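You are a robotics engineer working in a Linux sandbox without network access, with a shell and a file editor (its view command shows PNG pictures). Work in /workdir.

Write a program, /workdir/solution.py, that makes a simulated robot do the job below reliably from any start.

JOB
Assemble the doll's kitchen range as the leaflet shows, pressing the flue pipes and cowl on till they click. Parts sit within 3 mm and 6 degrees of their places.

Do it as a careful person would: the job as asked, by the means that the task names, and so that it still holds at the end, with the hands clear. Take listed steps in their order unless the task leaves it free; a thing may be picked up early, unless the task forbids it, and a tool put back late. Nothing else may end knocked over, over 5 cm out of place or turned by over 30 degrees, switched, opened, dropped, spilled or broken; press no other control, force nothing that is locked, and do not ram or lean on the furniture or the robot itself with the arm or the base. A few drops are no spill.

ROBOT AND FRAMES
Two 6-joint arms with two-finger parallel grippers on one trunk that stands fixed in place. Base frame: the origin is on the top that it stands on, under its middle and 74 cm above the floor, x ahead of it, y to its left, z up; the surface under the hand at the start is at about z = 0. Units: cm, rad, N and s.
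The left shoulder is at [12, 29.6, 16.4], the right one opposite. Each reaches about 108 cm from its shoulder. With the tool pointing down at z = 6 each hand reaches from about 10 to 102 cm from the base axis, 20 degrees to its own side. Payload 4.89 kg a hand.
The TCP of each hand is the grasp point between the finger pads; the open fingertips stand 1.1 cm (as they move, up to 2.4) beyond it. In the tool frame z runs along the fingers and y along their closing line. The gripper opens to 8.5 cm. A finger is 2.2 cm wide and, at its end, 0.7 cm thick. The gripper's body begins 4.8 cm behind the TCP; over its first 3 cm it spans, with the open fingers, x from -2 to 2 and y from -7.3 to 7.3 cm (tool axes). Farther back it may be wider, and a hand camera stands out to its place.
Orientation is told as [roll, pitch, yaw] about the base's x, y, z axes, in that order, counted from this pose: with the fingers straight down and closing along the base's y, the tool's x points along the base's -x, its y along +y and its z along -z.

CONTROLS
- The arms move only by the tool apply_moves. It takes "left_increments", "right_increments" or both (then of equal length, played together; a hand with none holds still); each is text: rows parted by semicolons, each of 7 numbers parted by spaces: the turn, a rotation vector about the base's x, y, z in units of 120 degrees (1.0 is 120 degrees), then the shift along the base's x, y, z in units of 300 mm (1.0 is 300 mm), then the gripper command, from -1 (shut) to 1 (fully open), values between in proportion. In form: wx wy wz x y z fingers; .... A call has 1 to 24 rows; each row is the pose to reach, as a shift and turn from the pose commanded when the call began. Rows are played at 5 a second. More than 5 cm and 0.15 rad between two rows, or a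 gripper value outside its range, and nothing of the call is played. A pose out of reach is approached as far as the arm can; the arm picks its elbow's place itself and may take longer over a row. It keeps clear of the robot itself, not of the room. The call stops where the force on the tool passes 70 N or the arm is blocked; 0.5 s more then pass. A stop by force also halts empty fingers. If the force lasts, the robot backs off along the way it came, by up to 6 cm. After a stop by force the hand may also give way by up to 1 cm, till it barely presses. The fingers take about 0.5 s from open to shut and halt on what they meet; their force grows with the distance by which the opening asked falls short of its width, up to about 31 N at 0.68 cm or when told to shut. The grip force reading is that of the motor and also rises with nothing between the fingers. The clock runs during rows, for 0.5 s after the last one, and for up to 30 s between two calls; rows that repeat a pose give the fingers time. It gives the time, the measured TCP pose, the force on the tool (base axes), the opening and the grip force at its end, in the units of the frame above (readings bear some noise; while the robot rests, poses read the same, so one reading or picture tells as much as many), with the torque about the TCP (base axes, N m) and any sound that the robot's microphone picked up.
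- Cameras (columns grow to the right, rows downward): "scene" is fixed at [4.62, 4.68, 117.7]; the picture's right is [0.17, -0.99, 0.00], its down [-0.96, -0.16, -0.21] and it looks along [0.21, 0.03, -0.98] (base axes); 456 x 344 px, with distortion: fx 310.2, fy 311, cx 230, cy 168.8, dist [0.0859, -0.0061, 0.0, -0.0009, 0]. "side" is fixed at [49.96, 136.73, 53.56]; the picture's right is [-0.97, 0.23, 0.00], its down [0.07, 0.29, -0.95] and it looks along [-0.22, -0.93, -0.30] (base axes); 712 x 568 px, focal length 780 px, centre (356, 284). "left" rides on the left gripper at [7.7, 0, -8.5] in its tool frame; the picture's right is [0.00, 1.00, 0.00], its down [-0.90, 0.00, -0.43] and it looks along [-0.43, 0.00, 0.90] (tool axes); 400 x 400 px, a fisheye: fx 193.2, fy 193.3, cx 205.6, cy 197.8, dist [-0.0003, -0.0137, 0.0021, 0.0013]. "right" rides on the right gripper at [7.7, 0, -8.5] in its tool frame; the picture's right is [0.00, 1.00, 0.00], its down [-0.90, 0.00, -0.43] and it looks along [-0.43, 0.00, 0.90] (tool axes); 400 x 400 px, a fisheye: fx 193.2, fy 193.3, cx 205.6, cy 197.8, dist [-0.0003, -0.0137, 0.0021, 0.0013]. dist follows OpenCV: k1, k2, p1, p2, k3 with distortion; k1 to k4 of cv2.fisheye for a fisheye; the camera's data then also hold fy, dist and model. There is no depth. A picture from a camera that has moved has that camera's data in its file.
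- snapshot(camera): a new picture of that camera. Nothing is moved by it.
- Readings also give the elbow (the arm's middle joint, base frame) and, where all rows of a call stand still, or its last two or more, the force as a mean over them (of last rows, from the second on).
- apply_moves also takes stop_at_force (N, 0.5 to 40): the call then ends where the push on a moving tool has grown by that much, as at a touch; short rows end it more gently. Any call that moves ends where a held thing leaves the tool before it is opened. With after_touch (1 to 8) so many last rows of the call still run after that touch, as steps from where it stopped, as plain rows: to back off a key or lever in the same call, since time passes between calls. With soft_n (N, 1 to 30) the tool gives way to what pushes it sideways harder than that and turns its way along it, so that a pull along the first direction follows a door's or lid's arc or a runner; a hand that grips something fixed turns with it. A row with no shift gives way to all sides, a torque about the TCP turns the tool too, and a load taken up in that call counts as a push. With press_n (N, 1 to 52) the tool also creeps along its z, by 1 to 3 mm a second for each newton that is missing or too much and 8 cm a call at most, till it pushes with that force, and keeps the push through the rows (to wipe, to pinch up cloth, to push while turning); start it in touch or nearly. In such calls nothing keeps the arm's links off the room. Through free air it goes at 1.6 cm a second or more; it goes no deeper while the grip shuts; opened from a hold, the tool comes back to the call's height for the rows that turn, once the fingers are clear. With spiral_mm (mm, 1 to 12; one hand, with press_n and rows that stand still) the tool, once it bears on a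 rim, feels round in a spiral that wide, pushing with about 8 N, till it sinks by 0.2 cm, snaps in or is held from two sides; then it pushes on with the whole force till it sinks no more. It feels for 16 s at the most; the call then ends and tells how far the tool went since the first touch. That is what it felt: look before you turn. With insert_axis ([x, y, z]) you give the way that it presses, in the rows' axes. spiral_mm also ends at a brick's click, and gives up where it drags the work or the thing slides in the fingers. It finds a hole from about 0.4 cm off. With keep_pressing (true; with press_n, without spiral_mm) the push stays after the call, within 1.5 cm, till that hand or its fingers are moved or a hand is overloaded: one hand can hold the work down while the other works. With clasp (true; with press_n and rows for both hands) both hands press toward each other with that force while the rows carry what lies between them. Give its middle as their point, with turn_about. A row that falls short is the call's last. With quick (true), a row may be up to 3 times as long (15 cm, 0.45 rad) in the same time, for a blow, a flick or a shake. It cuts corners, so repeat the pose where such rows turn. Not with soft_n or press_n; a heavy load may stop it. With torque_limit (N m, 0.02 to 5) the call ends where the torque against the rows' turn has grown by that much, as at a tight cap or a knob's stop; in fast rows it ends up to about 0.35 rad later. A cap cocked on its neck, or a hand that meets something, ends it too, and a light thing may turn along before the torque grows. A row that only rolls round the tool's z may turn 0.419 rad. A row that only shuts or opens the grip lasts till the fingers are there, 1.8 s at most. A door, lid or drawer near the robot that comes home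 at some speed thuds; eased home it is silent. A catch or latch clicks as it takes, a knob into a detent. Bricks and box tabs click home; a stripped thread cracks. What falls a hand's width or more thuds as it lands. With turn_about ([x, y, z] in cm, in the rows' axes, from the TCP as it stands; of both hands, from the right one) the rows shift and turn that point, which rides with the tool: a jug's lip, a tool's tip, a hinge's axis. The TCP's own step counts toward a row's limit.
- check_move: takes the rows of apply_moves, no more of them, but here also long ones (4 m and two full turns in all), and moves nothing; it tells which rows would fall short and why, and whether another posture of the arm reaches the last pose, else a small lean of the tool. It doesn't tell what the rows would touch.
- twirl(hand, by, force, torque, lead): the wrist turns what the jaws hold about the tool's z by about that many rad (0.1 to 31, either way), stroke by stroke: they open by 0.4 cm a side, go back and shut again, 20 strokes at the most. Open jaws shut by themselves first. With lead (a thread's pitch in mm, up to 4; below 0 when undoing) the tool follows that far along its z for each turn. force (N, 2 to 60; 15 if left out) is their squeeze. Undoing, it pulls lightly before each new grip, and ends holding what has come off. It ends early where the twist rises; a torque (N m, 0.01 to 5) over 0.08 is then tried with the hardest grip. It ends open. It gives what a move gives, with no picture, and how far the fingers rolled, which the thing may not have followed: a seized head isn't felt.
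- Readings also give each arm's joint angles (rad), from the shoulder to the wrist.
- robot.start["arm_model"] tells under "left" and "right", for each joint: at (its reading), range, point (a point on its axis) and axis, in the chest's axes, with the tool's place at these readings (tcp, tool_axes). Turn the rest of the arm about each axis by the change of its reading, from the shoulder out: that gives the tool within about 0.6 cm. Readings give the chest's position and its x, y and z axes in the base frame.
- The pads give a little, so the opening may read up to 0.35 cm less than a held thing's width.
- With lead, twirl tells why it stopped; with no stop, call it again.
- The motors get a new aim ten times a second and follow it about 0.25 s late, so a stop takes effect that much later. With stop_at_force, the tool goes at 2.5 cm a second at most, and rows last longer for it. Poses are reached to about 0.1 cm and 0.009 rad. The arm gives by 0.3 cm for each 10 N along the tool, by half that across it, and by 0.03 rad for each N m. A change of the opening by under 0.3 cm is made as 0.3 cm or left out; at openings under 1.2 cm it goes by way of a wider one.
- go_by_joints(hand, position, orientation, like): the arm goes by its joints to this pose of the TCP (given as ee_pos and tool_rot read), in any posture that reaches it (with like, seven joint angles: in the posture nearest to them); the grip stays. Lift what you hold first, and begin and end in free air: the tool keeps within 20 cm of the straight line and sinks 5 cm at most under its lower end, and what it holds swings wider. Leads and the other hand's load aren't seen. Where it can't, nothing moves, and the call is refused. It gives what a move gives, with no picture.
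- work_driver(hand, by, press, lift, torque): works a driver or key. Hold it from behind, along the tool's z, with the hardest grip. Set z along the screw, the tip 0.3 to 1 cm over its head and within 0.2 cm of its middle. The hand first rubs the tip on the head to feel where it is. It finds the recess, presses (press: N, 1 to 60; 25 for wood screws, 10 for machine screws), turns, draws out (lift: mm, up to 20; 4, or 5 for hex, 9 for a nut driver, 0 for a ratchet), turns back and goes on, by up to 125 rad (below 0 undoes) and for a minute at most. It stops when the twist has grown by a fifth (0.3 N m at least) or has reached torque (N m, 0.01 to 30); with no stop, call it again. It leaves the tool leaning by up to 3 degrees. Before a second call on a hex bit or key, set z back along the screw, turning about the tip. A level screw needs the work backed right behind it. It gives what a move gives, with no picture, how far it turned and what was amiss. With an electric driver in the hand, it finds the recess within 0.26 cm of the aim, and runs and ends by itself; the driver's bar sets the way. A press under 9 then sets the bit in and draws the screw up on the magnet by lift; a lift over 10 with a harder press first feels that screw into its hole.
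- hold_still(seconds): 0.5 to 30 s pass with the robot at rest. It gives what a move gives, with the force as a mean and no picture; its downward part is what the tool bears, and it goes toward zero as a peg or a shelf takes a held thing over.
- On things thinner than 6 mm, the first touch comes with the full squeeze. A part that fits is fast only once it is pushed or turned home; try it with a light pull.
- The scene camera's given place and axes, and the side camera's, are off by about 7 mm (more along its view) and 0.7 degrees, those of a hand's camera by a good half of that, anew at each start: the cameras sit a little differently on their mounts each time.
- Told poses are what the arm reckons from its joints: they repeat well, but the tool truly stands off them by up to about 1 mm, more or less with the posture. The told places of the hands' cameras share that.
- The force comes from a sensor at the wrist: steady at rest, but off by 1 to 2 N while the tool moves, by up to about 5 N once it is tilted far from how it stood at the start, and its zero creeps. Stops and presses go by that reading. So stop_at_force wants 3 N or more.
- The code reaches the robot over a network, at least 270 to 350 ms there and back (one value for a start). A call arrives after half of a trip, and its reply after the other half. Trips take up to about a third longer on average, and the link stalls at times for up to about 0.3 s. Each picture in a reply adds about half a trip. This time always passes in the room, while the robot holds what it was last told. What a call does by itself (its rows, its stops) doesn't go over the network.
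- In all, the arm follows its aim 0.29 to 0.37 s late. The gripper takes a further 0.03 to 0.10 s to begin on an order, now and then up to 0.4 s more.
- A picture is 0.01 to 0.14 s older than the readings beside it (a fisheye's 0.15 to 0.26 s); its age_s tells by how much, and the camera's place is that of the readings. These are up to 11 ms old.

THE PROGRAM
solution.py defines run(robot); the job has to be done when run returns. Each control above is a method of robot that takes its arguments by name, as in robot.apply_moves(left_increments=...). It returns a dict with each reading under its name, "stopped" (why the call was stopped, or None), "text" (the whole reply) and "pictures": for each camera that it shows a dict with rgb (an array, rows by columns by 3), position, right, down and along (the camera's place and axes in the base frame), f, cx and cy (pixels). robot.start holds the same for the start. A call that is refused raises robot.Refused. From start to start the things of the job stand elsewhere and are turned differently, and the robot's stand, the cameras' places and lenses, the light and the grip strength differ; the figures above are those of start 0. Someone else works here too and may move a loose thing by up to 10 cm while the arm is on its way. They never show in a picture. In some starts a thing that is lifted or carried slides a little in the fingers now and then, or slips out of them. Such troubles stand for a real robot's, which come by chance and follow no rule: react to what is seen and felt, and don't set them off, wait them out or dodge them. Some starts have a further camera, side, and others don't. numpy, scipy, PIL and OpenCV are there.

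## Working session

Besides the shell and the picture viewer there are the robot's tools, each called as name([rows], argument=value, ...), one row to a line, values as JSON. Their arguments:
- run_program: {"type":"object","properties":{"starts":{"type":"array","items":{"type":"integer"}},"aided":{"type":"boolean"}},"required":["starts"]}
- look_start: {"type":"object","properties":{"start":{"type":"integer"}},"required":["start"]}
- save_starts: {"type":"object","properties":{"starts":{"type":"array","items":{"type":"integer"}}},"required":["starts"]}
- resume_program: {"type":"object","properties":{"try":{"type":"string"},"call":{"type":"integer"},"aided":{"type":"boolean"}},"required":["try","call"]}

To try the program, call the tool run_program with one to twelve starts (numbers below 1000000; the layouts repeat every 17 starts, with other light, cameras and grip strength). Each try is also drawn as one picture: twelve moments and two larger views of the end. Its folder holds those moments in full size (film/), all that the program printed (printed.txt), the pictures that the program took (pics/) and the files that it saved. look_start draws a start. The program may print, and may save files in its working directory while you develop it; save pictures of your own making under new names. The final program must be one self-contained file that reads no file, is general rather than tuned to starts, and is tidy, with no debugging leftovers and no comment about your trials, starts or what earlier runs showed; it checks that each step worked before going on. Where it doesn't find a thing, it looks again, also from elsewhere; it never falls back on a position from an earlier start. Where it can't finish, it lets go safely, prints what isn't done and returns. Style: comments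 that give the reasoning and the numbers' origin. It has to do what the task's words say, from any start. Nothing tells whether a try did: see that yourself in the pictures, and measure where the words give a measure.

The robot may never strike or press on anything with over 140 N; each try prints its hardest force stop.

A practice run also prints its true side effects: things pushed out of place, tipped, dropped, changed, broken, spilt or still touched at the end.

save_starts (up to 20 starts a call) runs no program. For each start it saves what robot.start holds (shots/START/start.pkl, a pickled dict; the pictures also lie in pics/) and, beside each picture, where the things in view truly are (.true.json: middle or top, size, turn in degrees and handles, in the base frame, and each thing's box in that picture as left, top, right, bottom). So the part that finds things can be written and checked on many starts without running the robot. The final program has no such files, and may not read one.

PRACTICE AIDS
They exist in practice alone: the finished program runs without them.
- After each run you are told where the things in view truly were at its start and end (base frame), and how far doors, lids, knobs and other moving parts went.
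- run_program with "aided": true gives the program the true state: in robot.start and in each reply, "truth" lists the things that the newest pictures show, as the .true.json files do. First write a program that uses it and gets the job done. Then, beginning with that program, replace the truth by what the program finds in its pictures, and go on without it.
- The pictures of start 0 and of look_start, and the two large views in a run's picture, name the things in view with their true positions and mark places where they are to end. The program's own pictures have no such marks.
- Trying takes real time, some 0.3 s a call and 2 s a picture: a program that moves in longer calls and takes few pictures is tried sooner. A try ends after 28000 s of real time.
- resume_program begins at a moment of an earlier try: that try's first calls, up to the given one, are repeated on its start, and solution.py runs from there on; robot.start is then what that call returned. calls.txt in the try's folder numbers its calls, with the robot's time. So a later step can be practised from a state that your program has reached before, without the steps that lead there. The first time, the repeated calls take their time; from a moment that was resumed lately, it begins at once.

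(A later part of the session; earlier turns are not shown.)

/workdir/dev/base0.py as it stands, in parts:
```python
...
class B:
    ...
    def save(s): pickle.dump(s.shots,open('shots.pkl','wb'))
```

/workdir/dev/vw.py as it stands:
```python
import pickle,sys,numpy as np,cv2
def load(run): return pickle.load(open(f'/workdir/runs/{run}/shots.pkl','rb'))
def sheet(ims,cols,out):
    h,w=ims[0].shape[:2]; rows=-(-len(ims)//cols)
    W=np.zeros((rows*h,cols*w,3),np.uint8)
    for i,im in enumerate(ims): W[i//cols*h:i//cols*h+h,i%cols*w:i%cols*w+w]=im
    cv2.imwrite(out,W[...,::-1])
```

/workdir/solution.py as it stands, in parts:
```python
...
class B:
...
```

View /tmp/a.png

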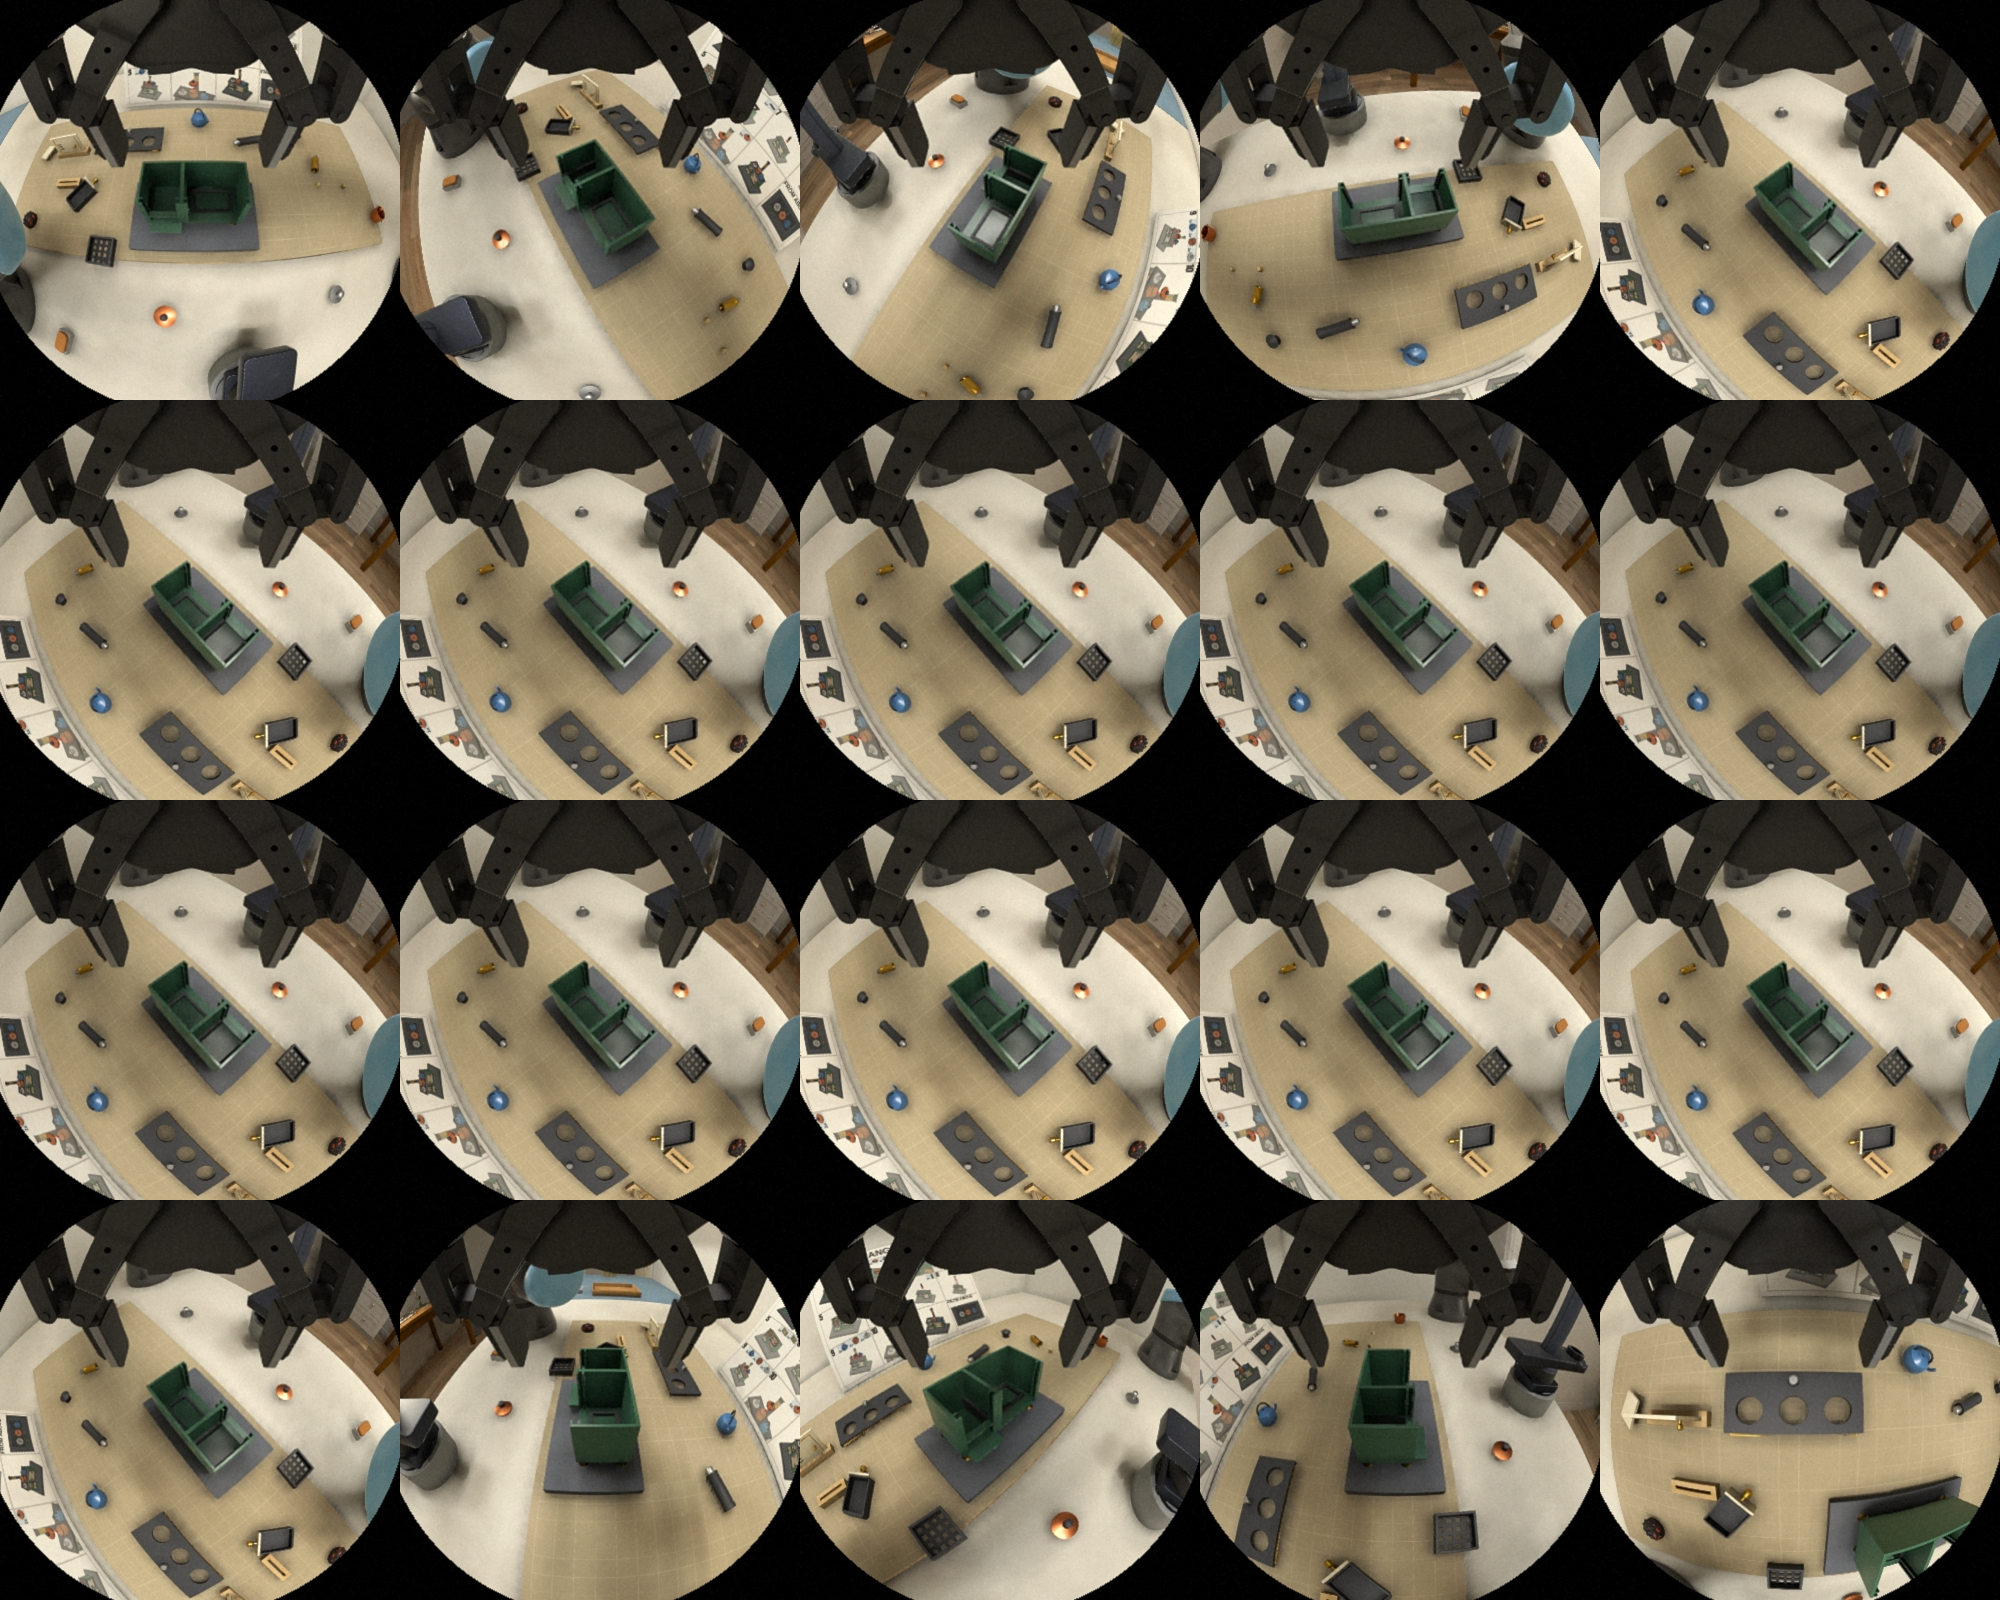

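```bash
cd /workdir; python3 -c "
import sys; sys.path.insert(0,'dev')
from vw import *
S=load('003_start0')
print([(i,s['tag']) for i,s in enumerate(S) if i>18])
idx=[19,20,21,22,23,31,32,33,34,35,36,37,38,39,40,41,42,43,44,45]
sheet([cv2.resize(S[i]['rgb'][::-1,::-1][130:270,115:275],None,fx=2.3,fy=2.3,interpolation=cv2.INTER_CUBIC) for i in idx],5,'/tmp/a.png')
import pickle
for s in range(17):
    d=pickle.load(open(f'shots/{s}/start.pkl','rb'))
    print(s,d['chest position'],d['arm_model']['left']['point'][0],d['arm_model']['right']['point'][0],d['left_ee_pos'],d['right_ee_pos'],d['left_tool_rot'],list(d['pictures']),d['pictures']['scene']['position'],d['pictures']['left']['f'],d['pictures']['left']['rgb'].shape)
"
```

```text
[(19, 'hob plate'), (20, 'hob plate'), (21, 'hob plate'), (22, 'hob plate'), (23, 'ash pan'), (24, 'ash pan'), (25, 'ash pan'), (26, 'ash pan'), (27, 'fire grate'), (28, 'fire grate'), (29, 'fire grate'), (30, 'fire grate'), (31, 'tiny kettle'), (32, 'tiny kettle'), (33, 'long flue pipe'), (34, 'long flue pipe'), (35, 'long flue pipe'), (36, 'long flue pipe'), (37, 'brass flue pipe'), (38, 'brass flue pipe'), (39, 'brass flue pipe'), (40, 'brass flue pipe'), (41, 'flue cowl'), (42, 'flue cowl'), (43, 'flue cowl'), (44, 'flue cowl'), (45, 'stew pot lid'), (46, 'stew pot lid'), (47, 'stew pot lid'), (48, 'oven door panel'), (49, 'oven door panel'), (50, 'oven door panel'), (51, 'oven door panel'), (52, 'fire door panel'), (53, 'fire door panel'), (54, 'fire door panel'), (55, 'fire door panel'), (56, 'glowing coal heap'), (57, 'glowing coal heap'), (58, 'glowing coal heap'), (59, 'glowing coal heap')]
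0 [-0.0, -0.0, 16.42] [6.0, 42.0, 0.0] [6.0, -42.0, 0.0] [56.51, 51.64, 26.49] [55.9, -4.39, 28.91] [0.002, 0.002, -0.002] ['scene', 'right', 'left', 'side'] [  4.62   4.68 117.7 ] 193.2 (400, 400, 3)
1 [0.01, 0.01, 16.39] [6.0, 42.0, 0.0] [6.0, -42.0, 0.0] [52.69, 19.2, 30.53] [56.83, -38.01, 27.78] [-0.002, 0.0, 0.003] ['scene', 'right', 'left', 'side'] [-10.15  -3.17 106.34] 193.2 (400, 400, 3)
2 [-0.01, -0.0, 16.39] [6.0, 42.0, 0.0] [6.0, -42.0, 0.0] [50.59, 24.25, 33.62] [61.65, -24.82, 29.81] [0.0, -0.002, -0.002] ['scene', 'right', 'left', 'side'] [ -9.75 111.12  98.89] 193.2 (400, 400, 3)
3 [-0.01, -0.02, 16.4] [6.0, 42.0, 0.0] [6.0, -42.0, 0.0] [63.31, 29.31, 32.94] [59.44, -28.66, 27.22] [0.0, -0.002, 0.0] ['scene', 'right', 'left', 'side'] [45.38 85.36 68.77] 193.2 (400, 400, 3)
4 [-0.0, 0.0, 16.38] [6.0, 42.0, 0.0] [6.0, -42.0, 0.0] [54.63, 12.66, 32.82] [50.89, -23.63, 31.71] [-0.002, 0.0, 0.002] ['scene', 'right', 'left', 'side'] [30.41 82.06 65.23] 193.2 (400, 400, 3)
5 [0.01, 0.02, 16.4] [6.0, 42.0, 0.0] [6.0, -42.0, 0.0] [54.45, 13.56, 35.88] [53.52, -31.88, 33.73] [0.0, -0.002, 0.002] ['scene', 'right', 'left', 'side'] [-11.35  -6.8  109.52] 193.2 (400, 400, 3)
6 [0.01, -0.01, 16.4] [6.0, 42.0, 0.0] [6.0, -42.0, 0.0] [50.5, 41.69, 33.94] [54.81, -11.99, 32.63] [0.0, 0.002, 0.0] ['scene', 'right', 'left', 'side'] [36.79 86.31 60.35] 193.2 (400, 400, 3)
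7 [-0.01, -0.02, 16.39] [6.0, 42.0, 0.0] [6.0, -42.0, 0.0] [54.74, 12.11, 29.55] [64.91, -42.15, 28.81] [0.0, 0.0, 0.0] ['scene', 'right', 'left', 'side'] [24.05 80.98 68.62] 193.2 (400, 400, 3)
8 [-0.02, -0.01, 16.39] [6.0, 42.0, 0.0] [6.0, -42.0, 0.0] [61.15, 3.02, 26.81] [56.42, -54.08, 30.93] [0.0, 0.0, 0.0] ['scene', 'right', 'left', 'side'] [39.41 67.84 70.93] 193.2 (400, 400, 3)
9 [0.0, -0.0, 16.4] [6.0, 42.0, 0.0] [6.0, -42.0, 0.0] [52.8, 18.99, 36.12] [58.28, -31.48, 27.47] [0.0, 0.002, 0.002] ['scene', 'right', 'left', 'side'] [13.9  86.81 64.52] 193.2 (400, 400, 3)
10 [0.0, 0.01, 16.39] [6.0, 42.0, 0.0] [6.0, -42.0, 0.0] [56.88, 33.28, 33.68] [54.54, -13.2, 27.12] [0.0, 0.0, 0.0] ['scene', 'right', 'left', 'side'] [ -3.33  -0.67 108.81] 193.2 (400, 400, 3)
11 [0.0, -0.01, 16.41] [6.0, 42.0, 0.0] [6.0, -42.0, 0.0] [51.55, 22.09, 34.45] [52.19, -20.56, 35.02] [0.0, 0.002, -0.002] ['scene', 'right', 'left', 'side'] [ -5.32   4.48 103.04] 193.2 (400, 400, 3)
12 [-0.0, 0.01, 16.4] [6.0, 42.0, 0.0] [6.0, -42.0, 0.0] [55.94, 21.87, 26.16] [55.92, -31.62, 26.6] [0.0, 0.0, 0.0] ['scene', 'right', 'left', 'side'] [ -1.71  -6.63 105.28] 193.2 (400, 400, 3)
13 [0.01, -0.0, 16.38] [6.0, 42.0, 0.0] [6.0, -42.0, 0.0] [61.57, 19.49, 26.92] [55.38, -29.69, 26.63] [0.0, 0.0, 0.0] ['scene', 'right', 'left', 'side'] [39.05 76.7  61.84] 193.2 (400, 400, 3)
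14 [-0.0, 0.0, 16.39] [6.0, 42.0, 0.0] [6.0, -42.0, 0.0] [58.74, 16.94, 28.21] [52.45, -19.87, 26.49] [0.0, 0.0, 0.0] ['scene', 'right', 'left', 'side'] [  5.    -8.54 106.11] 193.2 (400, 400, 3)
15 [0.02, 0.0, 16.39] [6.0, 42.0, 0.0] [6.0, -42.0, 0.0] [56.0, 3.58, 26.39] [57.81, -52.0, 29.91] [0.0, 0.0, 0.0] ['scene', 'right', 'left', 'side'] [ 49.42  84.73 106.79] 193.2 (400, 400, 3)
16 [-0.01, 0.02, 16.4] [6.0, 42.0, 0.0] [6.0, -42.0, 0.0] [56.52, 27.88, 35.8] [53.75, -16.04, 29.17] [0.0, 0.002, 0.0] ['scene', 'right', 'left', 'side'] [ 36.84 103.09  94.58] 193.2 (400, 400, 3)
```

View /tmp/a.png

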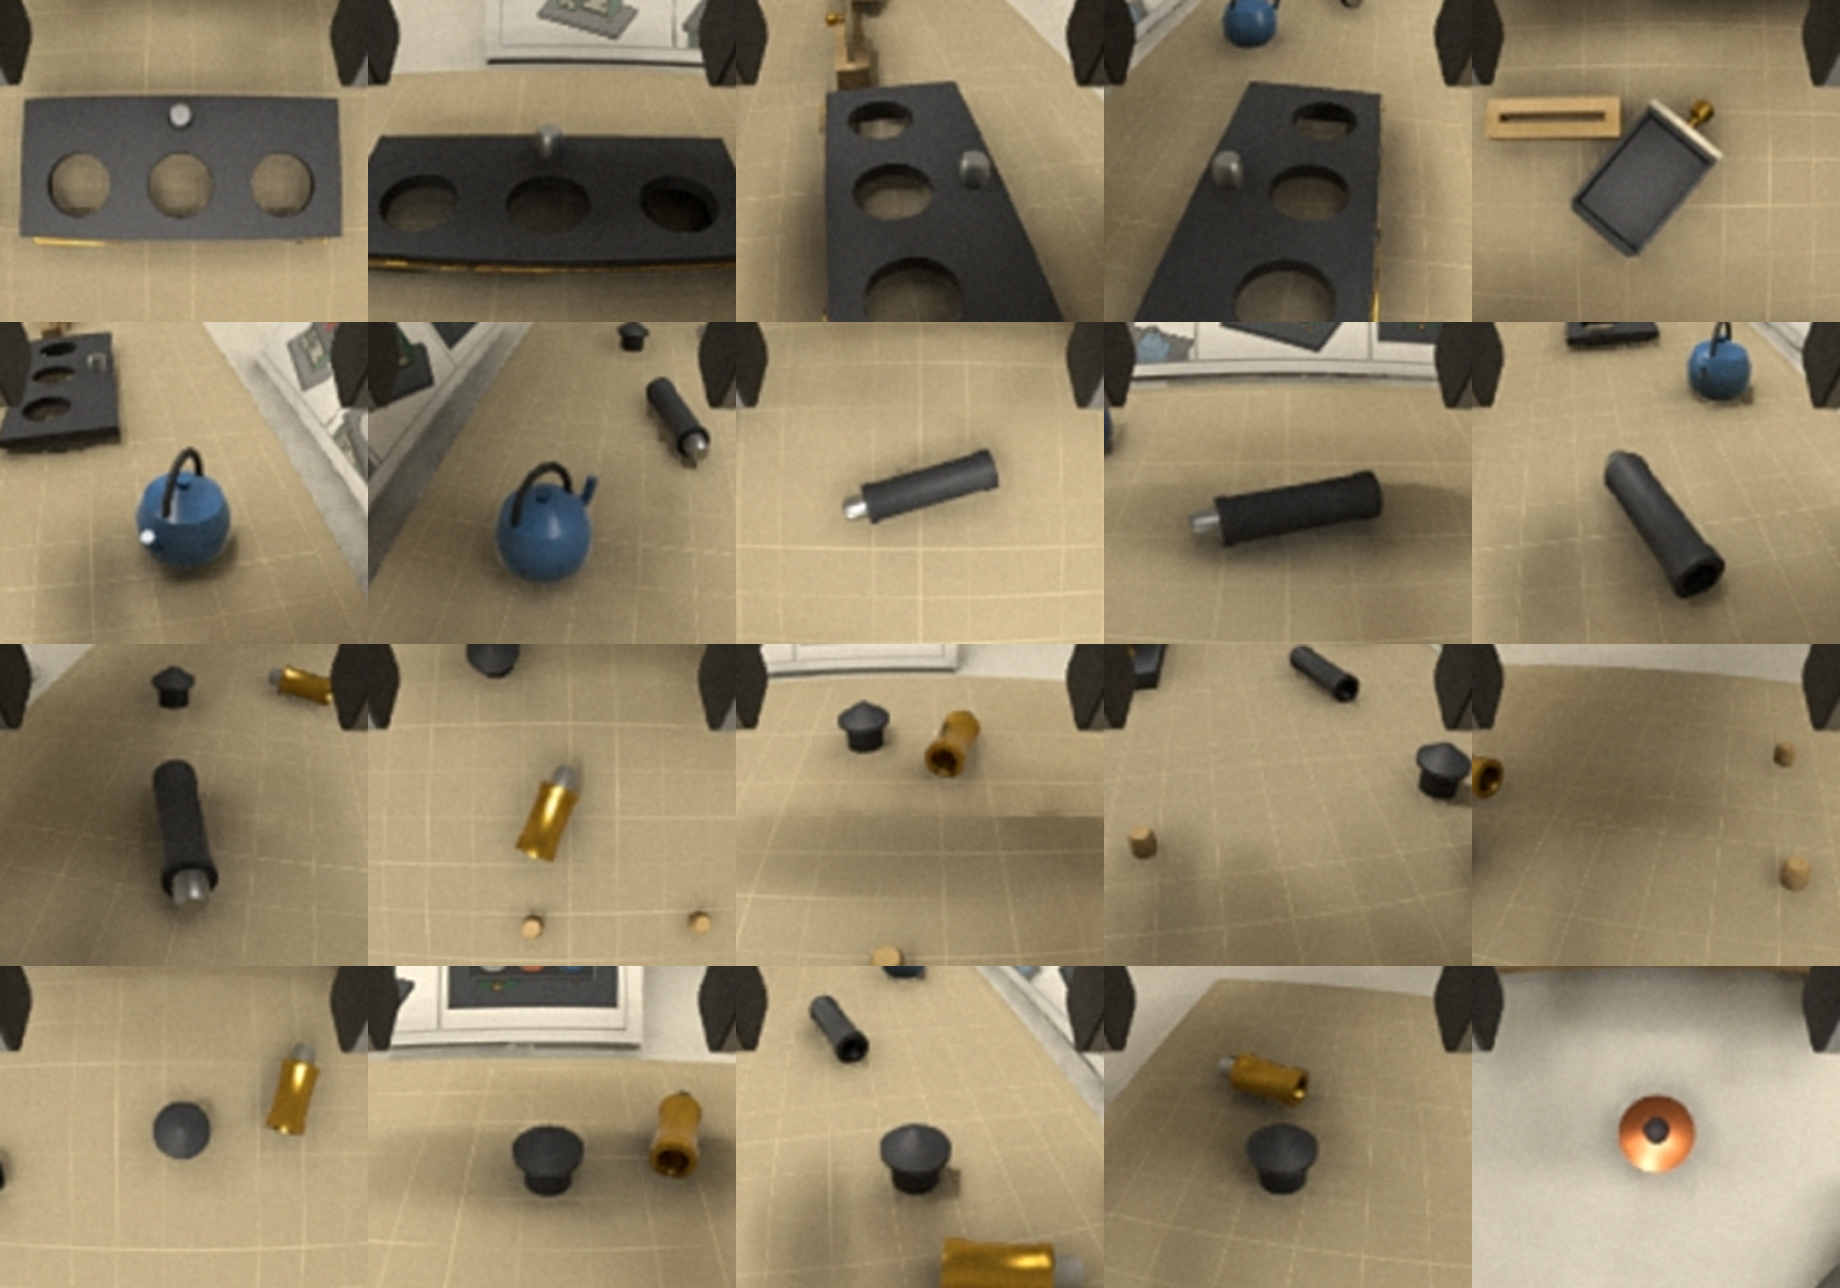

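```bash
cd /workdir; python3 -c "
import sys; sys.path.insert(0,'dev')
from vw import *
S=load('003_start0')
for i in [24,25,27,30,47,48,50]:
    r=S[i]['read']; print(i,r['right_ee_pos'],r['right_tool_rot'],r['right_joint angles'],[l for l in r['text'].split('\n') if 'reach' in l or 'short' in l])
from PIL import Image
W=Image.new('RGB',(1800,900))
W.paste(Image.open('shots/0/pics/000_side.png').crop((20,0,320,300)).resize((900,900),Image.LANCZOS),(0,0))
W.paste(Image.open('shots/8/pics/000_side.png').resize((900,718),Image.LANCZOS),(900,0))
W.save('/tmp/a.png')
"
```

```text
24 [29.28, 25.88, 16.01] [0.002, -0.026, 0.0] [1.059, 0.571, 0.0, 1.314, 1.899, 1.592, 1.059] ['right hand out of reach, approached as far as the arm can: row 1 (row 1: the arm would meet the other arm; short by 3.0 cm and 0.14 rad)']
25 [28.57, 25.73, 16.02] [0.072, -0.258, 0.765] [1.063, 0.466, 0.0, 1.571, 2.306, 1.578, 0.288] ['right hand out of reach, approached as far as the arm can: row 1 (row 1: the arm would meet the other arm; short by 1.8 cm and 0.122 rad)']
27 [28.45, 25.83, 16.01] [0.031, -0.274, 0.368] [1.117, 0.497, 0.0, 1.513, 2.234, 1.733, 0.728] ['right hand out of reach, approached as far as the arm can: row 1 (row 1: the arm would meet the other arm; short by 1.9 cm and 0.122 rad)']
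30 [27.08, 25.03, 16.04] [0.026, -0.293, 0.377] [1.136, 0.471, 0.0, 1.559, 2.262, 1.751, 0.735] ['right hand out of reach, approached as far as the arm can: row 1 (row 1: the arm would meet the other arm; short by 0.8 cm and 0.14 rad)']
47 [9.18, 8.43, 15.97] [0.0, -0.437, 0.812] [1.344, 0.031, 0.0, 2.22, 2.634, 1.787, 0.49] ["right hand out of reach, approached as far as the arm can: row 1 (row 1: the arm would meet the robot's body; short by 0.6 cm and 0.14 rad)"]
48 [17.82, 15.06, 16.02] [0.066, -0.216, 0.571] [1.162, 0.206, 0.0, 1.916, 2.34, 1.635, 0.576] ['right hand out of reach, approached as far as the arm can: row 1 (row 1: the arm would meet the other arm; short by 3.9 cm and 0.105 rad)']
50 [17.81, 15.06, 16.02] [0.066, -0.216, 0.572] [1.162, 0.206, 0.0, 1.916, 2.34, 1.635, 0.576] ['right hand out of reach, approached as far as the arm can: row 1 (row 1: the arm would meet the other arm; short by 4.4 cm and 0.14 rad)']
```

View /tmp/a.png

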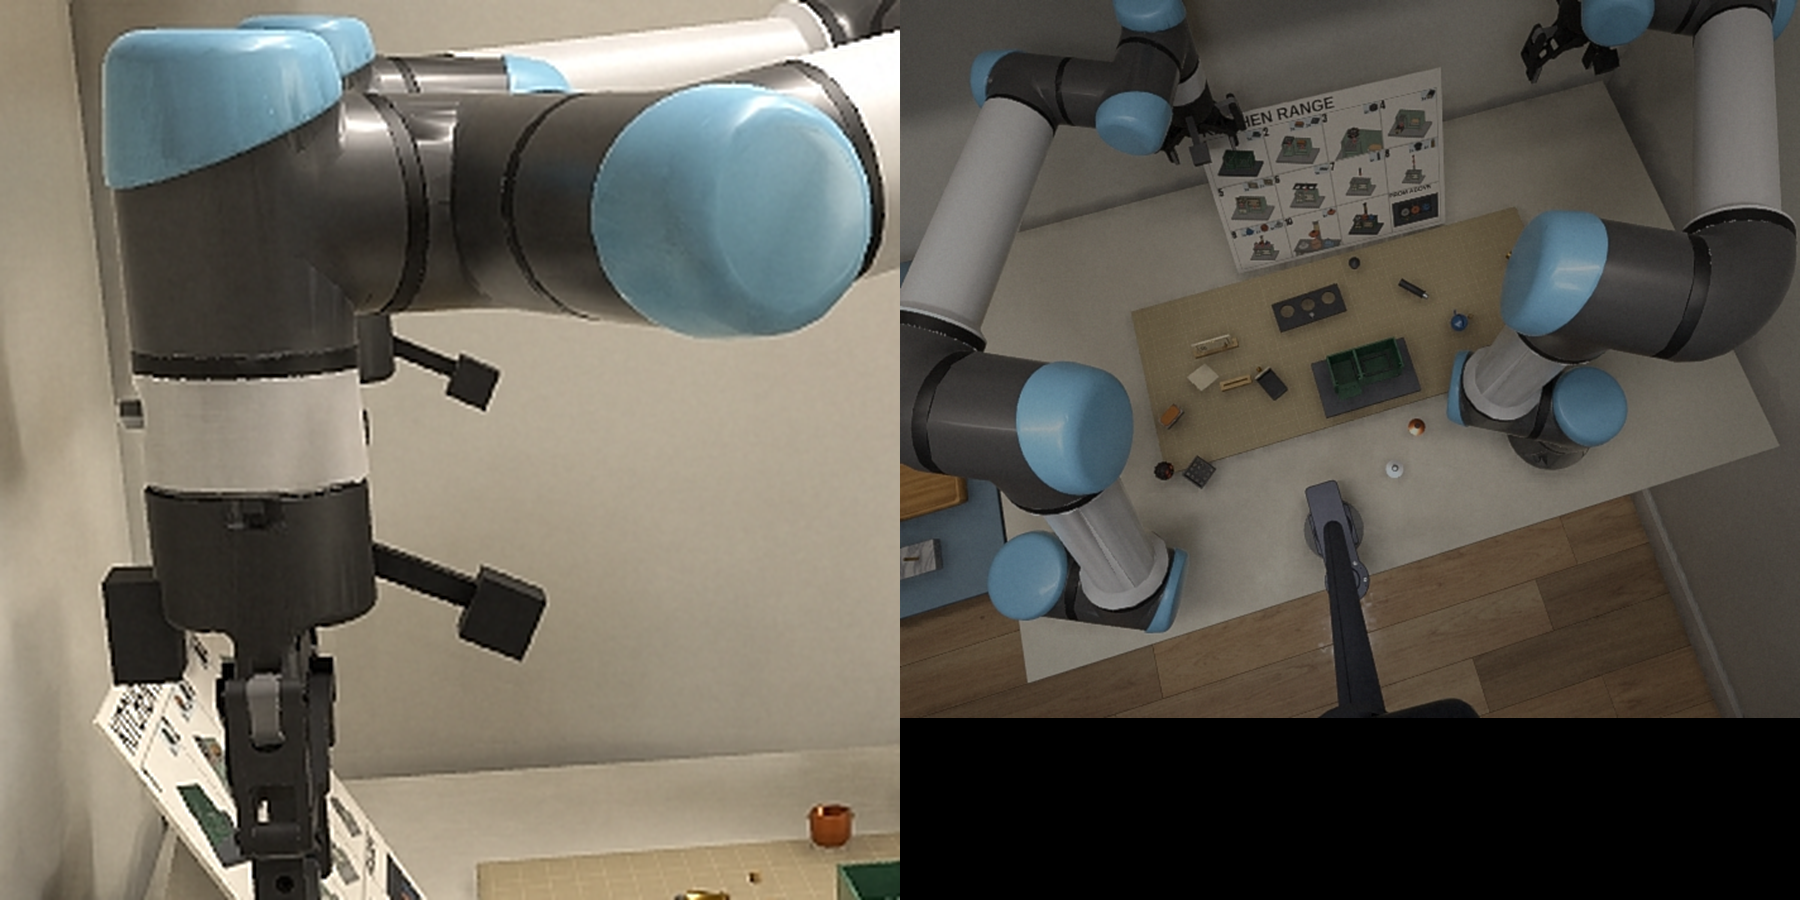

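```bash
mkdir -p /workdir/src && cd /workdir && cat > src/10_maths.py <<'E'
import itertools

import cv2
import numpy as np
from scipy import ndimage, optimize
from scipy.spatial.transform import Rotation

# --------------------------------------------------------------------------
# Rigid motions. Lengths are in cm, poses are 4 x 4 matrices.
# --------------------------------------------------------------------------

X, Y, Z = np.eye(3)
DOWN = np.diag([-1.0, 1.0, -1.0])  # tool axes at roll = pitch = yaw = 0


def unit(v):
    v = np.asarray(v, float)
    return v / np.maximum(np.linalg.norm(v, axis=-1, keepdims=True), 1e-12)


def turn(vector):
    """Rotation matrix of a rotation vector in rad."""
    return cv2.Rodrigues(np.asarray(vector, float))[0]


def about(axis, degrees):
    return turn(unit(axis) * np.radians(degrees))


def turn_vector(matrix):
    return Rotation.from_matrix(matrix[:3, :3]).as_rotvec()


def pose(position=(0, 0, 0), rotation=np.eye(3)):
    matrix = np.eye(4)
    matrix[:3, :3], matrix[:3, 3] = rotation, position
    return matrix


def inverse(a):
    return pose(-a[:3, :3].T @ a[:3, 3], a[:3, :3].T)


def apply(a, points):
    return np.asarray(points, float) @ a[:3, :3].T + a[:3, 3]


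def shifted(a, shift):
    return pose(a[:3, 3] + shift, a[:3, :3])


def turned(a, rotation, centre):
    """Pose a, turned about a point that is given in the outer frame."""
    return pose(centre + rotation @ (a[:3, 3] - centre), rotation @ a[:3, :3])


def gap(a, b):
    """Distance in cm and angle in degrees between two poses."""
    cosine = (np.trace(a[:3, :3].T @ b[:3, :3]) - 1) / 2
    return np.linalg.norm(a[:3, 3] - b[:3, 3]), np.degrees(np.arccos(np.clip(cosine, -1, 1)))


def between(a, b, share):
    rotation = turn(share * turn_vector(b[:3, :3] @ a[:3, :3].T)) @ a[:3, :3]
    return pose(a[:3, 3] + share * (b[:3, 3] - a[:3, 3]), rotation)


def angle(u, v):
    return np.degrees(np.arccos(np.clip(unit(u) @ unit(v), -1, 1)))


def swing(u, v):
    """The shortest rotation that takes direction u to direction v."""
    axis = np.cross(u, v)
    return about(axis if np.linalg.norm(axis) > 1e-9 else np.cross(u, [0.6, 0.8, 0.1]), angle(u, v))
E
cat > dev/kin0.py <<'E'
class Kinematics:
    """Closed-form kinematics of one arm, in the posture that it starts in.

    The link lengths are those of robot.start["arm_model"]."""

    UPPER, FORE, OFFSET, WRIST, TOOL = 42.5, 39.2, 13.4, 10.0, 24.2
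    SHOULDER = 13.8

    def __init__(self, name, start):
        model = start["arm_model"][name]
        self.side = 1.0 if name == "right" else -1.0
        self.base = np.array(start["chest position"]) + model["point"][0]
        self.limits = np.delete(np.array(model["range"]), 2, axis=0)
        self.limits[4] = 0.25, np.pi - 0.25

    def chain(self, q):
        s = self.side
        ahead = np.array([np.cos(q[0]), s * np.sin(q[0]), 0])
        across = s * np.array([-ahead[1], ahead[0], 0])

        def leaning(a):
            return np.sin(a) * ahead + np.cos(a) * Z

        elbow = self.base + self.UPPER * leaning(q[1])
        wrist1 = elbow + self.FORE * leaning(q[1] + q[2])
        link = leaning(q[1] + q[2] - q[3] + np.pi / 2)
        wrist2 = wrist1 + self.OFFSET * across
        wrist3 = wrist2 + self.WRIST * link
        z = np.sin(q[4]) * leaning(q[1] + q[2] - q[3] + np.pi) + np.cos(q[4]) * across
        x = turn(s * q[5] * z) @ -link
        tool = pose(wrist3 + self.TOOL * z, np.column_stack([x, np.cross(z, x), z]))
        return tool, across, elbow, wrist1, wrist2, wrist3

    def forward(self, q):
        return self.chain(q)[0]

    def solve(self, tool, margin=0.04):
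        s, z = self.side, tool[:3, 2]
        wrist3 = tool[:3, 3] - self.TOOL * z - self.base
        radius = np.hypot(wrist3[0], wrist3[1])
        if radius < self.OFFSET + 1:
            return None
        heading = np.arctan2(wrist3[1], wrist3[0]) - s * np.arcsin(self.OFFSET / radius)
        ahead = np.array([np.cos(heading), np.sin(heading), 0])
        across = s * np.array([-ahead[1], ahead[0], 0])
        link = s * unit(np.cross(z, across))
        wrist1 = wrist3 - self.WRIST * link
        out, up = wrist1 @ ahead, wrist1[2]
        cosine = (out ** 2 + up ** 2 - self.UPPER ** 2 - self.FORE ** 2) / (2 * self.UPPER * self.FORE)
        if abs(cosine) > 0.97:
            return None
        bend = np.arccos(cosine)
        lean = np.arctan2(out, up) - np.arctan2(self.FORE * np.sin(bend), self.UPPER + self.FORE * cosine)
        pitch = lean + bend + np.pi / 2 - np.arctan2(link @ ahead, link[2])
        pitch = (pitch - self.limits[3, 0]) % (2 * np.pi) + self.limits[3, 0]
        roll = s * np.arctan2(np.cross(-link, tool[:3, 0]) @ z, -link @ tool[:3, 0])
        q = np.array([s * heading, lean, bend, pitch, np.arccos(np.clip(z @ across, -1, 1)), roll])
        inside = np.all((q > self.limits[:, 0] + margin) & (q < self.limits[:, 1] - margin))
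        return q if inside else None
E
cat src/10_maths.py dev/kin0.py > /tmp/k.py; cat >> /tmp/k.py <<'E'
import pickle,sys
st=pickle.load(open('shots/0/start.pkl','rb'))
S=pickle.load(open('runs/003_start0/shots.pkl','rb'))
for r in [st]+[s['read'] for s in S[::6]]:
  for h in('left','right'):
    if h=='left' and r is not st: continue
    k=Kinematics(h,st); q=np.delete(r[h+'_joint angles'],2)
    T=pose(r[h+'_ee_pos'],Rotation.from_euler('xyz',r[h+'_tool_rot']).as_matrix()@DOWN)
    qq=k.solve(T,-.1)
    print(h,np.round(k.forward(q)[:3,3]-T[:3,3],2),np.round(gap(k.forward(q),T),2),np.round(qq-q,3))
for s in S[::6]:
    r=s['read'];T=pose(r['right_ee_pos'],Rotation.from_euler('xyz',r['right_tool_rot']).as_matrix()@DOWN)
    C=pose(s['position'],np.column_stack([s['right'],s['down'],s['along']]))
    M=inverse(T)@C; print(np.round(M[:3,3],2),np.round(M[:3,2],4),np.round(M[:3,0],4))
E
python3 /tmp/k.py
```

```text
left [-0.01 -0.04 -0.01] [0.04 0.06] [-0.001  0.001 -0.001 -0.001 -0.001 -0.001]
right [ 0.03 -0.04  0.07] [0.08 0.13] [ 0.     0.001  0.001  0.    -0.002  0.   ]
right [-0.05  0.    0.03] [0.06 0.12] [-0.001  0.001 -0.     0.     0.001  0.001]
right [0.02 0.03 0.12] [0.12 0.08] [-0.     0.001  0.002  0.002 -0.     0.001]
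right [-0.02 -0.02  0.03] [0.04 0.12] [ 0.001  0.001  0.     0.002  0.002 -0.001]
right [0.06 0.   0.07] [0.09 0.13] [ 0.001  0.001 -0.    -0.001 -0.001  0.001]
right [ 0.05 -0.02  0.  ] [0.06 0.04] [ 0.001 -0.     0.     0.001  0.     0.001]
right [ 0.03 -0.06  0.01] [0.07 0.09] [ 0.001  0.001 -0.001  0.001  0.001 -0.   ]
right [-0.01 -0.01 -0.  ] [0.01 0.09] [-0.    -0.001  0.001  0.002 -0.001 -0.001]
right [ 0.   -0.06 -0.02] [0.06 0.12] [ 0.001 -0.    -0.001 -0.001 -0.001 -0.001]
right [-0.    0.02  0.06] [0.06 0.1 ] [-0.     0.001  0.    -0.001  0.     0.001]
right [0.02 0.   0.05] [0.05 0.09] [ 0.     0.001 -0.    -0.001  0.     0.   ]
[ 7.65 -0.11 -8.47] [-0.428   0.0032  0.9038] [ 4.0e-04  1.0e+00 -3.3e-03]
[ 7.64  0.06 -8.4 ] [-0.4315 -0.0011  0.9021] [-2.0e-04  1.0e+00  1.1e-03]
[ 7.65  0.05 -8.43] [-0.4302 -0.0015  0.9027] [-0.0012  1.      0.0011]
[ 7.61 -0.04 -8.43] [-0.4287  0.002   0.9035] [ 6.e-04  1.e+00 -2.e-03]
[ 7.68 -0.08 -8.44] [-4.302e-01  4.000e-04  9.028e-01] [ 3.e-04  1.e+00 -2.e-04]
[ 7.7  -0.06 -8.45] [-4.294e-01  4.000e-04  9.031e-01] [-2.e-04  1.e+00 -5.e-04]
[ 7.61 -0.01 -8.4 ] [-0.4303 -0.      0.9027] [-2.0000e-04  1.0001e+00 -2.0000e-04]
[ 7.71 -0.08 -8.39] [-4.305e-01 -3.000e-04  9.026e-01] [-1.e-04  1.e+00  4.e-04]
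[ 7.72 -0.07 -8.45] [-0.4309  0.0013  0.9024] [ 1.6e-03  1.0e+00 -6.0e-04]
[ 7.73 -0.09 -8.46] [-4.310e-01  7.000e-04  9.024e-01] [ 4.e-04  1.e+00 -7.e-04]
```

```bash
cd /workdir && cat > dev/mv0.py <<'E'
import pickle, time
MOUNT=pose([7.68,0,-8.45],np.array([[0,1,0],[-.9028,0,-.43],[-.43,0,.9028]]).T)
def line(a,b,n): return np.linspace(np.array(a,float),np.array(b,float),n)
def hand_balls(opening):
    h=opening/2; fz=-7.75+np.sqrt(5.749**2-(h-.57)**2); out=[]
    def add(P,r): out.extend([list(p)+[r] for p in P])
    for s in(-1,1):
        for x in(-.75,0,.75): add(line([x,s*(h+.38),fz+.7],[x,s*(h+.38),fz+4.07],7),.42)
        for x in(-1.35,0,1.35): add(line([x,s*1.32,-7.75],[x,s*(h+.75),fz],6),.65)
        for x in(-.8,.8):
            add(line([x,s*(h+.75),fz],[x,s*(h+2.55),fz-.65],3),.6)
            add(line([x,s*(h+2.55),fz-.65],[x,s*(5.5+h*.17),-6.35-h*.55],5),.65)
    add([[0,0,-10],[0,0,-12],[0,0,-14]],3.9); add([[-4.3,0,-8],[-4.3,0,-10]],2.)
    add([[8.2,0,-9.6]],2.1); add([[5.5,0,-10.8]],.9)
    return np.array(out)
def arm_balls(k,q):
    T,ac,E,W1,W2,W3=k.chain(q); B=k.base; z=T[:3,2]; a5=(W3-W2)/10
    parts=[(B-14*Z,B+2*Z,3,6.5),(B+4*ac,B+15.8*ac,3,6.),(B+13.8*ac,E+13.8*ac,9,5.),(E+2*ac,E+15*ac,3,5.7),(E,W1,10,4.3),(W1-2*ac,W1+12*ac,4,4.2),(W2-a5,W3,3,4.2),(W3-2*z,W3+9*z,4,4.2)]
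    return T,np.vstack([np.column_stack([line(a,b,n),np.full(n,r)]) for a,b,n,r in parts])
def box_dist(box,P):
    T,half=box; d=np.abs((P-T[:3,3])@T[:3,:3])-half
    return np.linalg.norm(np.maximum(d,0),axis=1)+np.minimum(d.max(1),0)
POLE=np.vstack([np.column_stack([line([0,0,2],[0,0,10],3),np.full(3,6.)]),np.column_stack([line([0,0,12],[-22,0,100],20),np.full(20,3.)])])
def bb(A,B): return (np.linalg.norm(A[:,None,:3]-B[None,:,:3],axis=2)-A[:,None,3]-B[None,:,3]).min()
class Ex:
    def __init__(s,robot):
        s.r=robot; s.last=robot.start; s.k={h:Kinematics(h,robot.start) for h in('left','right')}
        s.g={'left':1.,'right':1.}; s.shots=[]; s.truth={}; s.see(robot.start); s.skip=set()
    def see(s,r):
        for t in r.get('truth') or []: s.truth[t['name']]=t
    def boxes(s):
        out=[(pose([30,0,-5]),np.array([200,200,5.]))]
        yb=s.truth['beige project board']['centre'][1]
        out.append((pose([33.5,yb,0]),np.array([16,39,.9])))
        out.append((pose([24.25,yb,1]),np.array([5.25,9,1.])))
        out.append((pose([24.6,yb,5]),np.array([3.2,6.5,4.3])))
        out.append((pose([90,0,0]),np.array([15,200,200.])))
        L=s.truth['range leaflet']['centre']
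        out.append((pose([L[0]+3,L[1],L[2]-2.2],about(Y,36)),np.array([4,22,17.])))
        for n,t in s.truth.items():
            if n in('range leaflet','beige project board','range body') or n in s.skip: continue
            c=np.array(t['centre']); sz=np.array(t['size'])/2
            if t['tilt']>10: sz=np.array([sz.max(),sz.max(),t['foot_top_z'][1]-c[2]])
            out.append((pose(c,about(Z,t['yaw'])),sz))
        return out
    def T(s,h): return pose(s.last[h+'_ee_pos'],Rotation.from_euler('xyz',s.last[h+'_tool_rot']).as_matrix()@DOWN)
    def q(s,h): return np.delete(s.last[h+'_joint angles'],2)
    def clear(s,h,q,boxes,other,hb):
        T,A=arm_balls(s.k[h],q); H=np.column_stack([apply(T,hb[:,:3]),hb[:,3]])
        M=np.vstack([A[6:],H])
        room=min((box_dist(b,M[:,:3])-M[:,3]).min() for b in boxes)
        rob=min(bb(M,other),bb(M,POLE),bb(np.vstack([A[-7:],H]),A[:15]),bb(H,A[18:27]))
        return room,rob
    def ctx(s,h):
        o='left' if h=='right' else 'right'
        T,A=arm_balls(s.k[o],s.q(o)); hb=hand_balls(8.5)[::3]
        return s.boxes(),np.vstack([A,np.column_stack([apply(T,hb[:,:3]),hb[:,3]+.5])]),hand_balls((s.g[h]+1)*4.25)
    def ok(s,h,T,m=.6,ctx=None):
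        q=s.k[h].solve(T)
        if q is None: return False
        a,b=s.clear(h,q,*(ctx or s.ctx(h))); return a>m and b>2.5
    def seg(s,a,b):
        d,w=gap(a,b); n=int(max(1,np.ceil(d/4.6),np.ceil(w/8))); return [between(a,b,i/n) for i in range(1,n+1)]
    def plan(s,h,T):
        k=s.k[h]; T0=s.T(h); ctx=s.ctx(h)
        if not s.ok(h,T,ctx=ctx): return None
        for up in(0,4,8,14,22,30):
            lo=min(T0[2,3],T[2,3])+up
            A=shifted(T0,Z*max(0,lo-T0[2,3])); Bb=shifted(T,Z*max(0,lo-T[2,3]))
            qa,qb=k.solve(A,-.1),k.solve(Bb)
            if qa is None or qb is None: continue
            qs=np.linspace(qa,qb,200); Ts=[k.forward(q) for q in qs]
            path=s.seg(T0,A) if up else []; cur=A
            for i in range(1,200):
                d,w=gap(cur,Ts[min(i+1,199)])
                if d>4.6 or w>8: path.append(Ts[i]); cur=Ts[i]
            path+=s.seg(cur,Bb)
            if gap(Bb,T)[0]>.01: path+=s.seg(Bb,T)
            full=[T0]+path; good=True
            for a,b in zip(full,full[1:]):
                for t in(between(a,b,.5),b):
                    q=k.solve(t,0)
                    if q is None: good=False;break
                    c=s.clear(h,q,*ctx)
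                    if c[0]<.5 or c[1]<1.5: good=False;break
                if not good: break
            if good: return path
    def txt(s,T0,path,g):
        return '; '.join(' '.join('%.5f'%v for v in [*(turn_vector(t[:3,:3]@T0[:3,:3].T)/np.radians(120)),*((t[:3,3]-T0[:3,3])/30),g]) for t in path)
    def play(s,h,path,**kw):
        T0=s.T(h)
        for i in range(0,len(path),24):
            s.last=s.r.apply_moves(**{h+'_increments':s.txt(T0,path[i:i+24],s.g[h])},**kw); s.see(s.last)
            T0=path[min(i+23,len(path)-1)]
            if s.last['stopped']: break
        d,w=gap(s.T(h),path[-1])
        if d>.3 or w>1 or s.last['stopped']: print('short',h,np.round(path[-1][:3,3],1),round(d,2),round(w,1),s.last['stopped'],[l[50:] for l in s.last['text'].split('\n') if 'reach' in l])
        return d<.5
    def go(s,h,T):
        p=s.plan(h,T)
        if p is None: return False
        return s.play(h,p+[T])
    def grip(s,h,g): s.g[h]=g; s.play(h,[s.T(h)])
    def snap(s,h,tag=''):
        r=s.r.snapshot(camera=h); s.see(r)
        p=dict(r['pictures'][h]); p['tag']=tag; p['hand']=h; p['truth']=dict(s.truth)
        p['read']={k:v for k,v in s.last.items() if k not in('pictures','truth')}
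        s.shots.append(p); return p
    def view(s,h,target,az,el,dists,tag,offs=(0,15,30,42),rolls=(0,25,-25,50,-50,90,-90,180)):
        # camera at azimuth az (direction from the target to the camera), elevation el
        d=np.array([np.cos(np.radians(el))*np.cos(np.radians(az)),np.cos(np.radians(el))*np.sin(np.radians(az)),np.sin(np.radians(el))])
        ctx=s.ctx(h)
        for dist in dists:
            for off in offs:
                for roll in rolls:
                    x=np.array([-np.sin(np.radians(az)),np.cos(np.radians(az)),0])*-1
                    Rc=np.column_stack([x,np.cross(-d,x),-d])@about(Z,roll)@about(X,-off)
                    T=pose(np.array(target)+d*dist,Rc)@inverse(MOUNT)
                    if s.ok(h,T,ctx=ctx) and s.go(h,T):
                        s.snap(h,f'{tag} az{az} el{el} d{dist}'); return True
        print('no view',tag,az,el)
    def park(s,h):
        q=np.array([-.75,-.2,1.7,1.5,np.pi/2,0]) if h=='left' else np.array([-.45,-.2,1.7,1.5,np.pi/2,0])
        if not s.go(h,s.k[h].forward(q)): print('no park')
    def save(s): pickle.dump(s.shots,open('shots.pkl','wb'))
E
cat src/10_maths.py dev/kin0.py dev/mv0.py > solution.py; cat >> solution.py <<'E'
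def run(robot):
    b=Ex(robot)
    b.park('left')
    T=pose([35,0,25],DOWN); b.go('right',T)
    for tgt in [shifted(T,[-15,5,-6]),shifted(T,[-15.05,5,-6]),shifted(T,[-15.05,5.1,-6.03])]:
        b.play('right',b.seg(b.T('right'),tgt))
        print('err',np.round(b.T('right')[:3,3]-tgt[:3,3],3),b.last['right_tool_rot'],b.last['time'])
        for i in range(3):
            b.last=robot.hold_still(seconds=.5)
            print('   ',np.round(b.T('right')[:3,3]-tgt[:3,3],3),b.last['right_tool_rot'],b.last['right_ft_force'],b.last['time'])
    b.go('right',pose([22,-12,14],about(Y,25)@DOWN@about(Z,0)))
    b.go('right',pose([15,-14,12],about(Z,180)@DOWN) )
    for g in [1,.6,.2,-.2,-.6,-.8,-1]:
        b.grip('right',g); print(g,b.last['right_width'],b.last['right_grip_force'],b.last['time']); b.snap('right','grip%.1f'%g)
    b.grip('right',1)
    D=[7,8,9,10,12,14,17]
    for y in(11.3,5.0):
        b.view('right',[24.4,y,6],180,88,D,'range')
        b.view('right',[23.5,y,6],180,55,D,'range')
        b.view('right',[22.5,y,6],180,28,D,'range')
        b.view('right',[23.5,y,6],0,55,D,'range')
        b.view('right',[23.5,y,6],125,45,D,'range')
        b.view('right',[23.5,y,6],235,45,D,'range')
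    b.view('right',[24,2,6],270,20,D,'range')
    b.view('right',[24,12,6],90,25,D,'range')
    b.view('right',[26,7,6],0,25,[10,12,14,17],'range')
    def part(h,n,views,D=D):
        for az,el in views: b.view(h,b.truth[n]['centre'],az,el,D,n)
    part('right','hob plate',[(180,88),(180,25),(270,20),(0,25)])
    part('right','tiny kettle',[(180,88),(142,15),(232,15)])
    part('right','long flue pipe',[(180,88),(288,20),(200,25)])
    part('right','brass flue pipe',[(180,88),(240,20)])
    part('right','flue cowl',[(180,15)])
    part('right','stew pot',[(180,88),(75,20),(20,45)])
    part('right','hotplate cover',[(0,88),(0,18),(45,45)])
    part('right','stew pot lid',[(0,88),(90,18),(45,45)])
    b.park('right'); b.save()
    part('left','fire grate',[(0,88),(90,25),(0,55),(270,55)])
    part('left','ash pan',[(0,88),(50,20),(320,25),(230,30)])
    part('left','glowing coal heap',[(0,88),(0,18),(300,45)])
    part('left','fire door panel',[(0,88),(156,20),(246,15),(66,20),(336,20)])
    part('left','oven door panel',[(180,25),(180,88),(0,25),(120,35)])
    part('left','loaf tin',[(0,88),(343,20),(290,30)])
    b.park('left')
    b.save()
E
```

```text
(no output)
```

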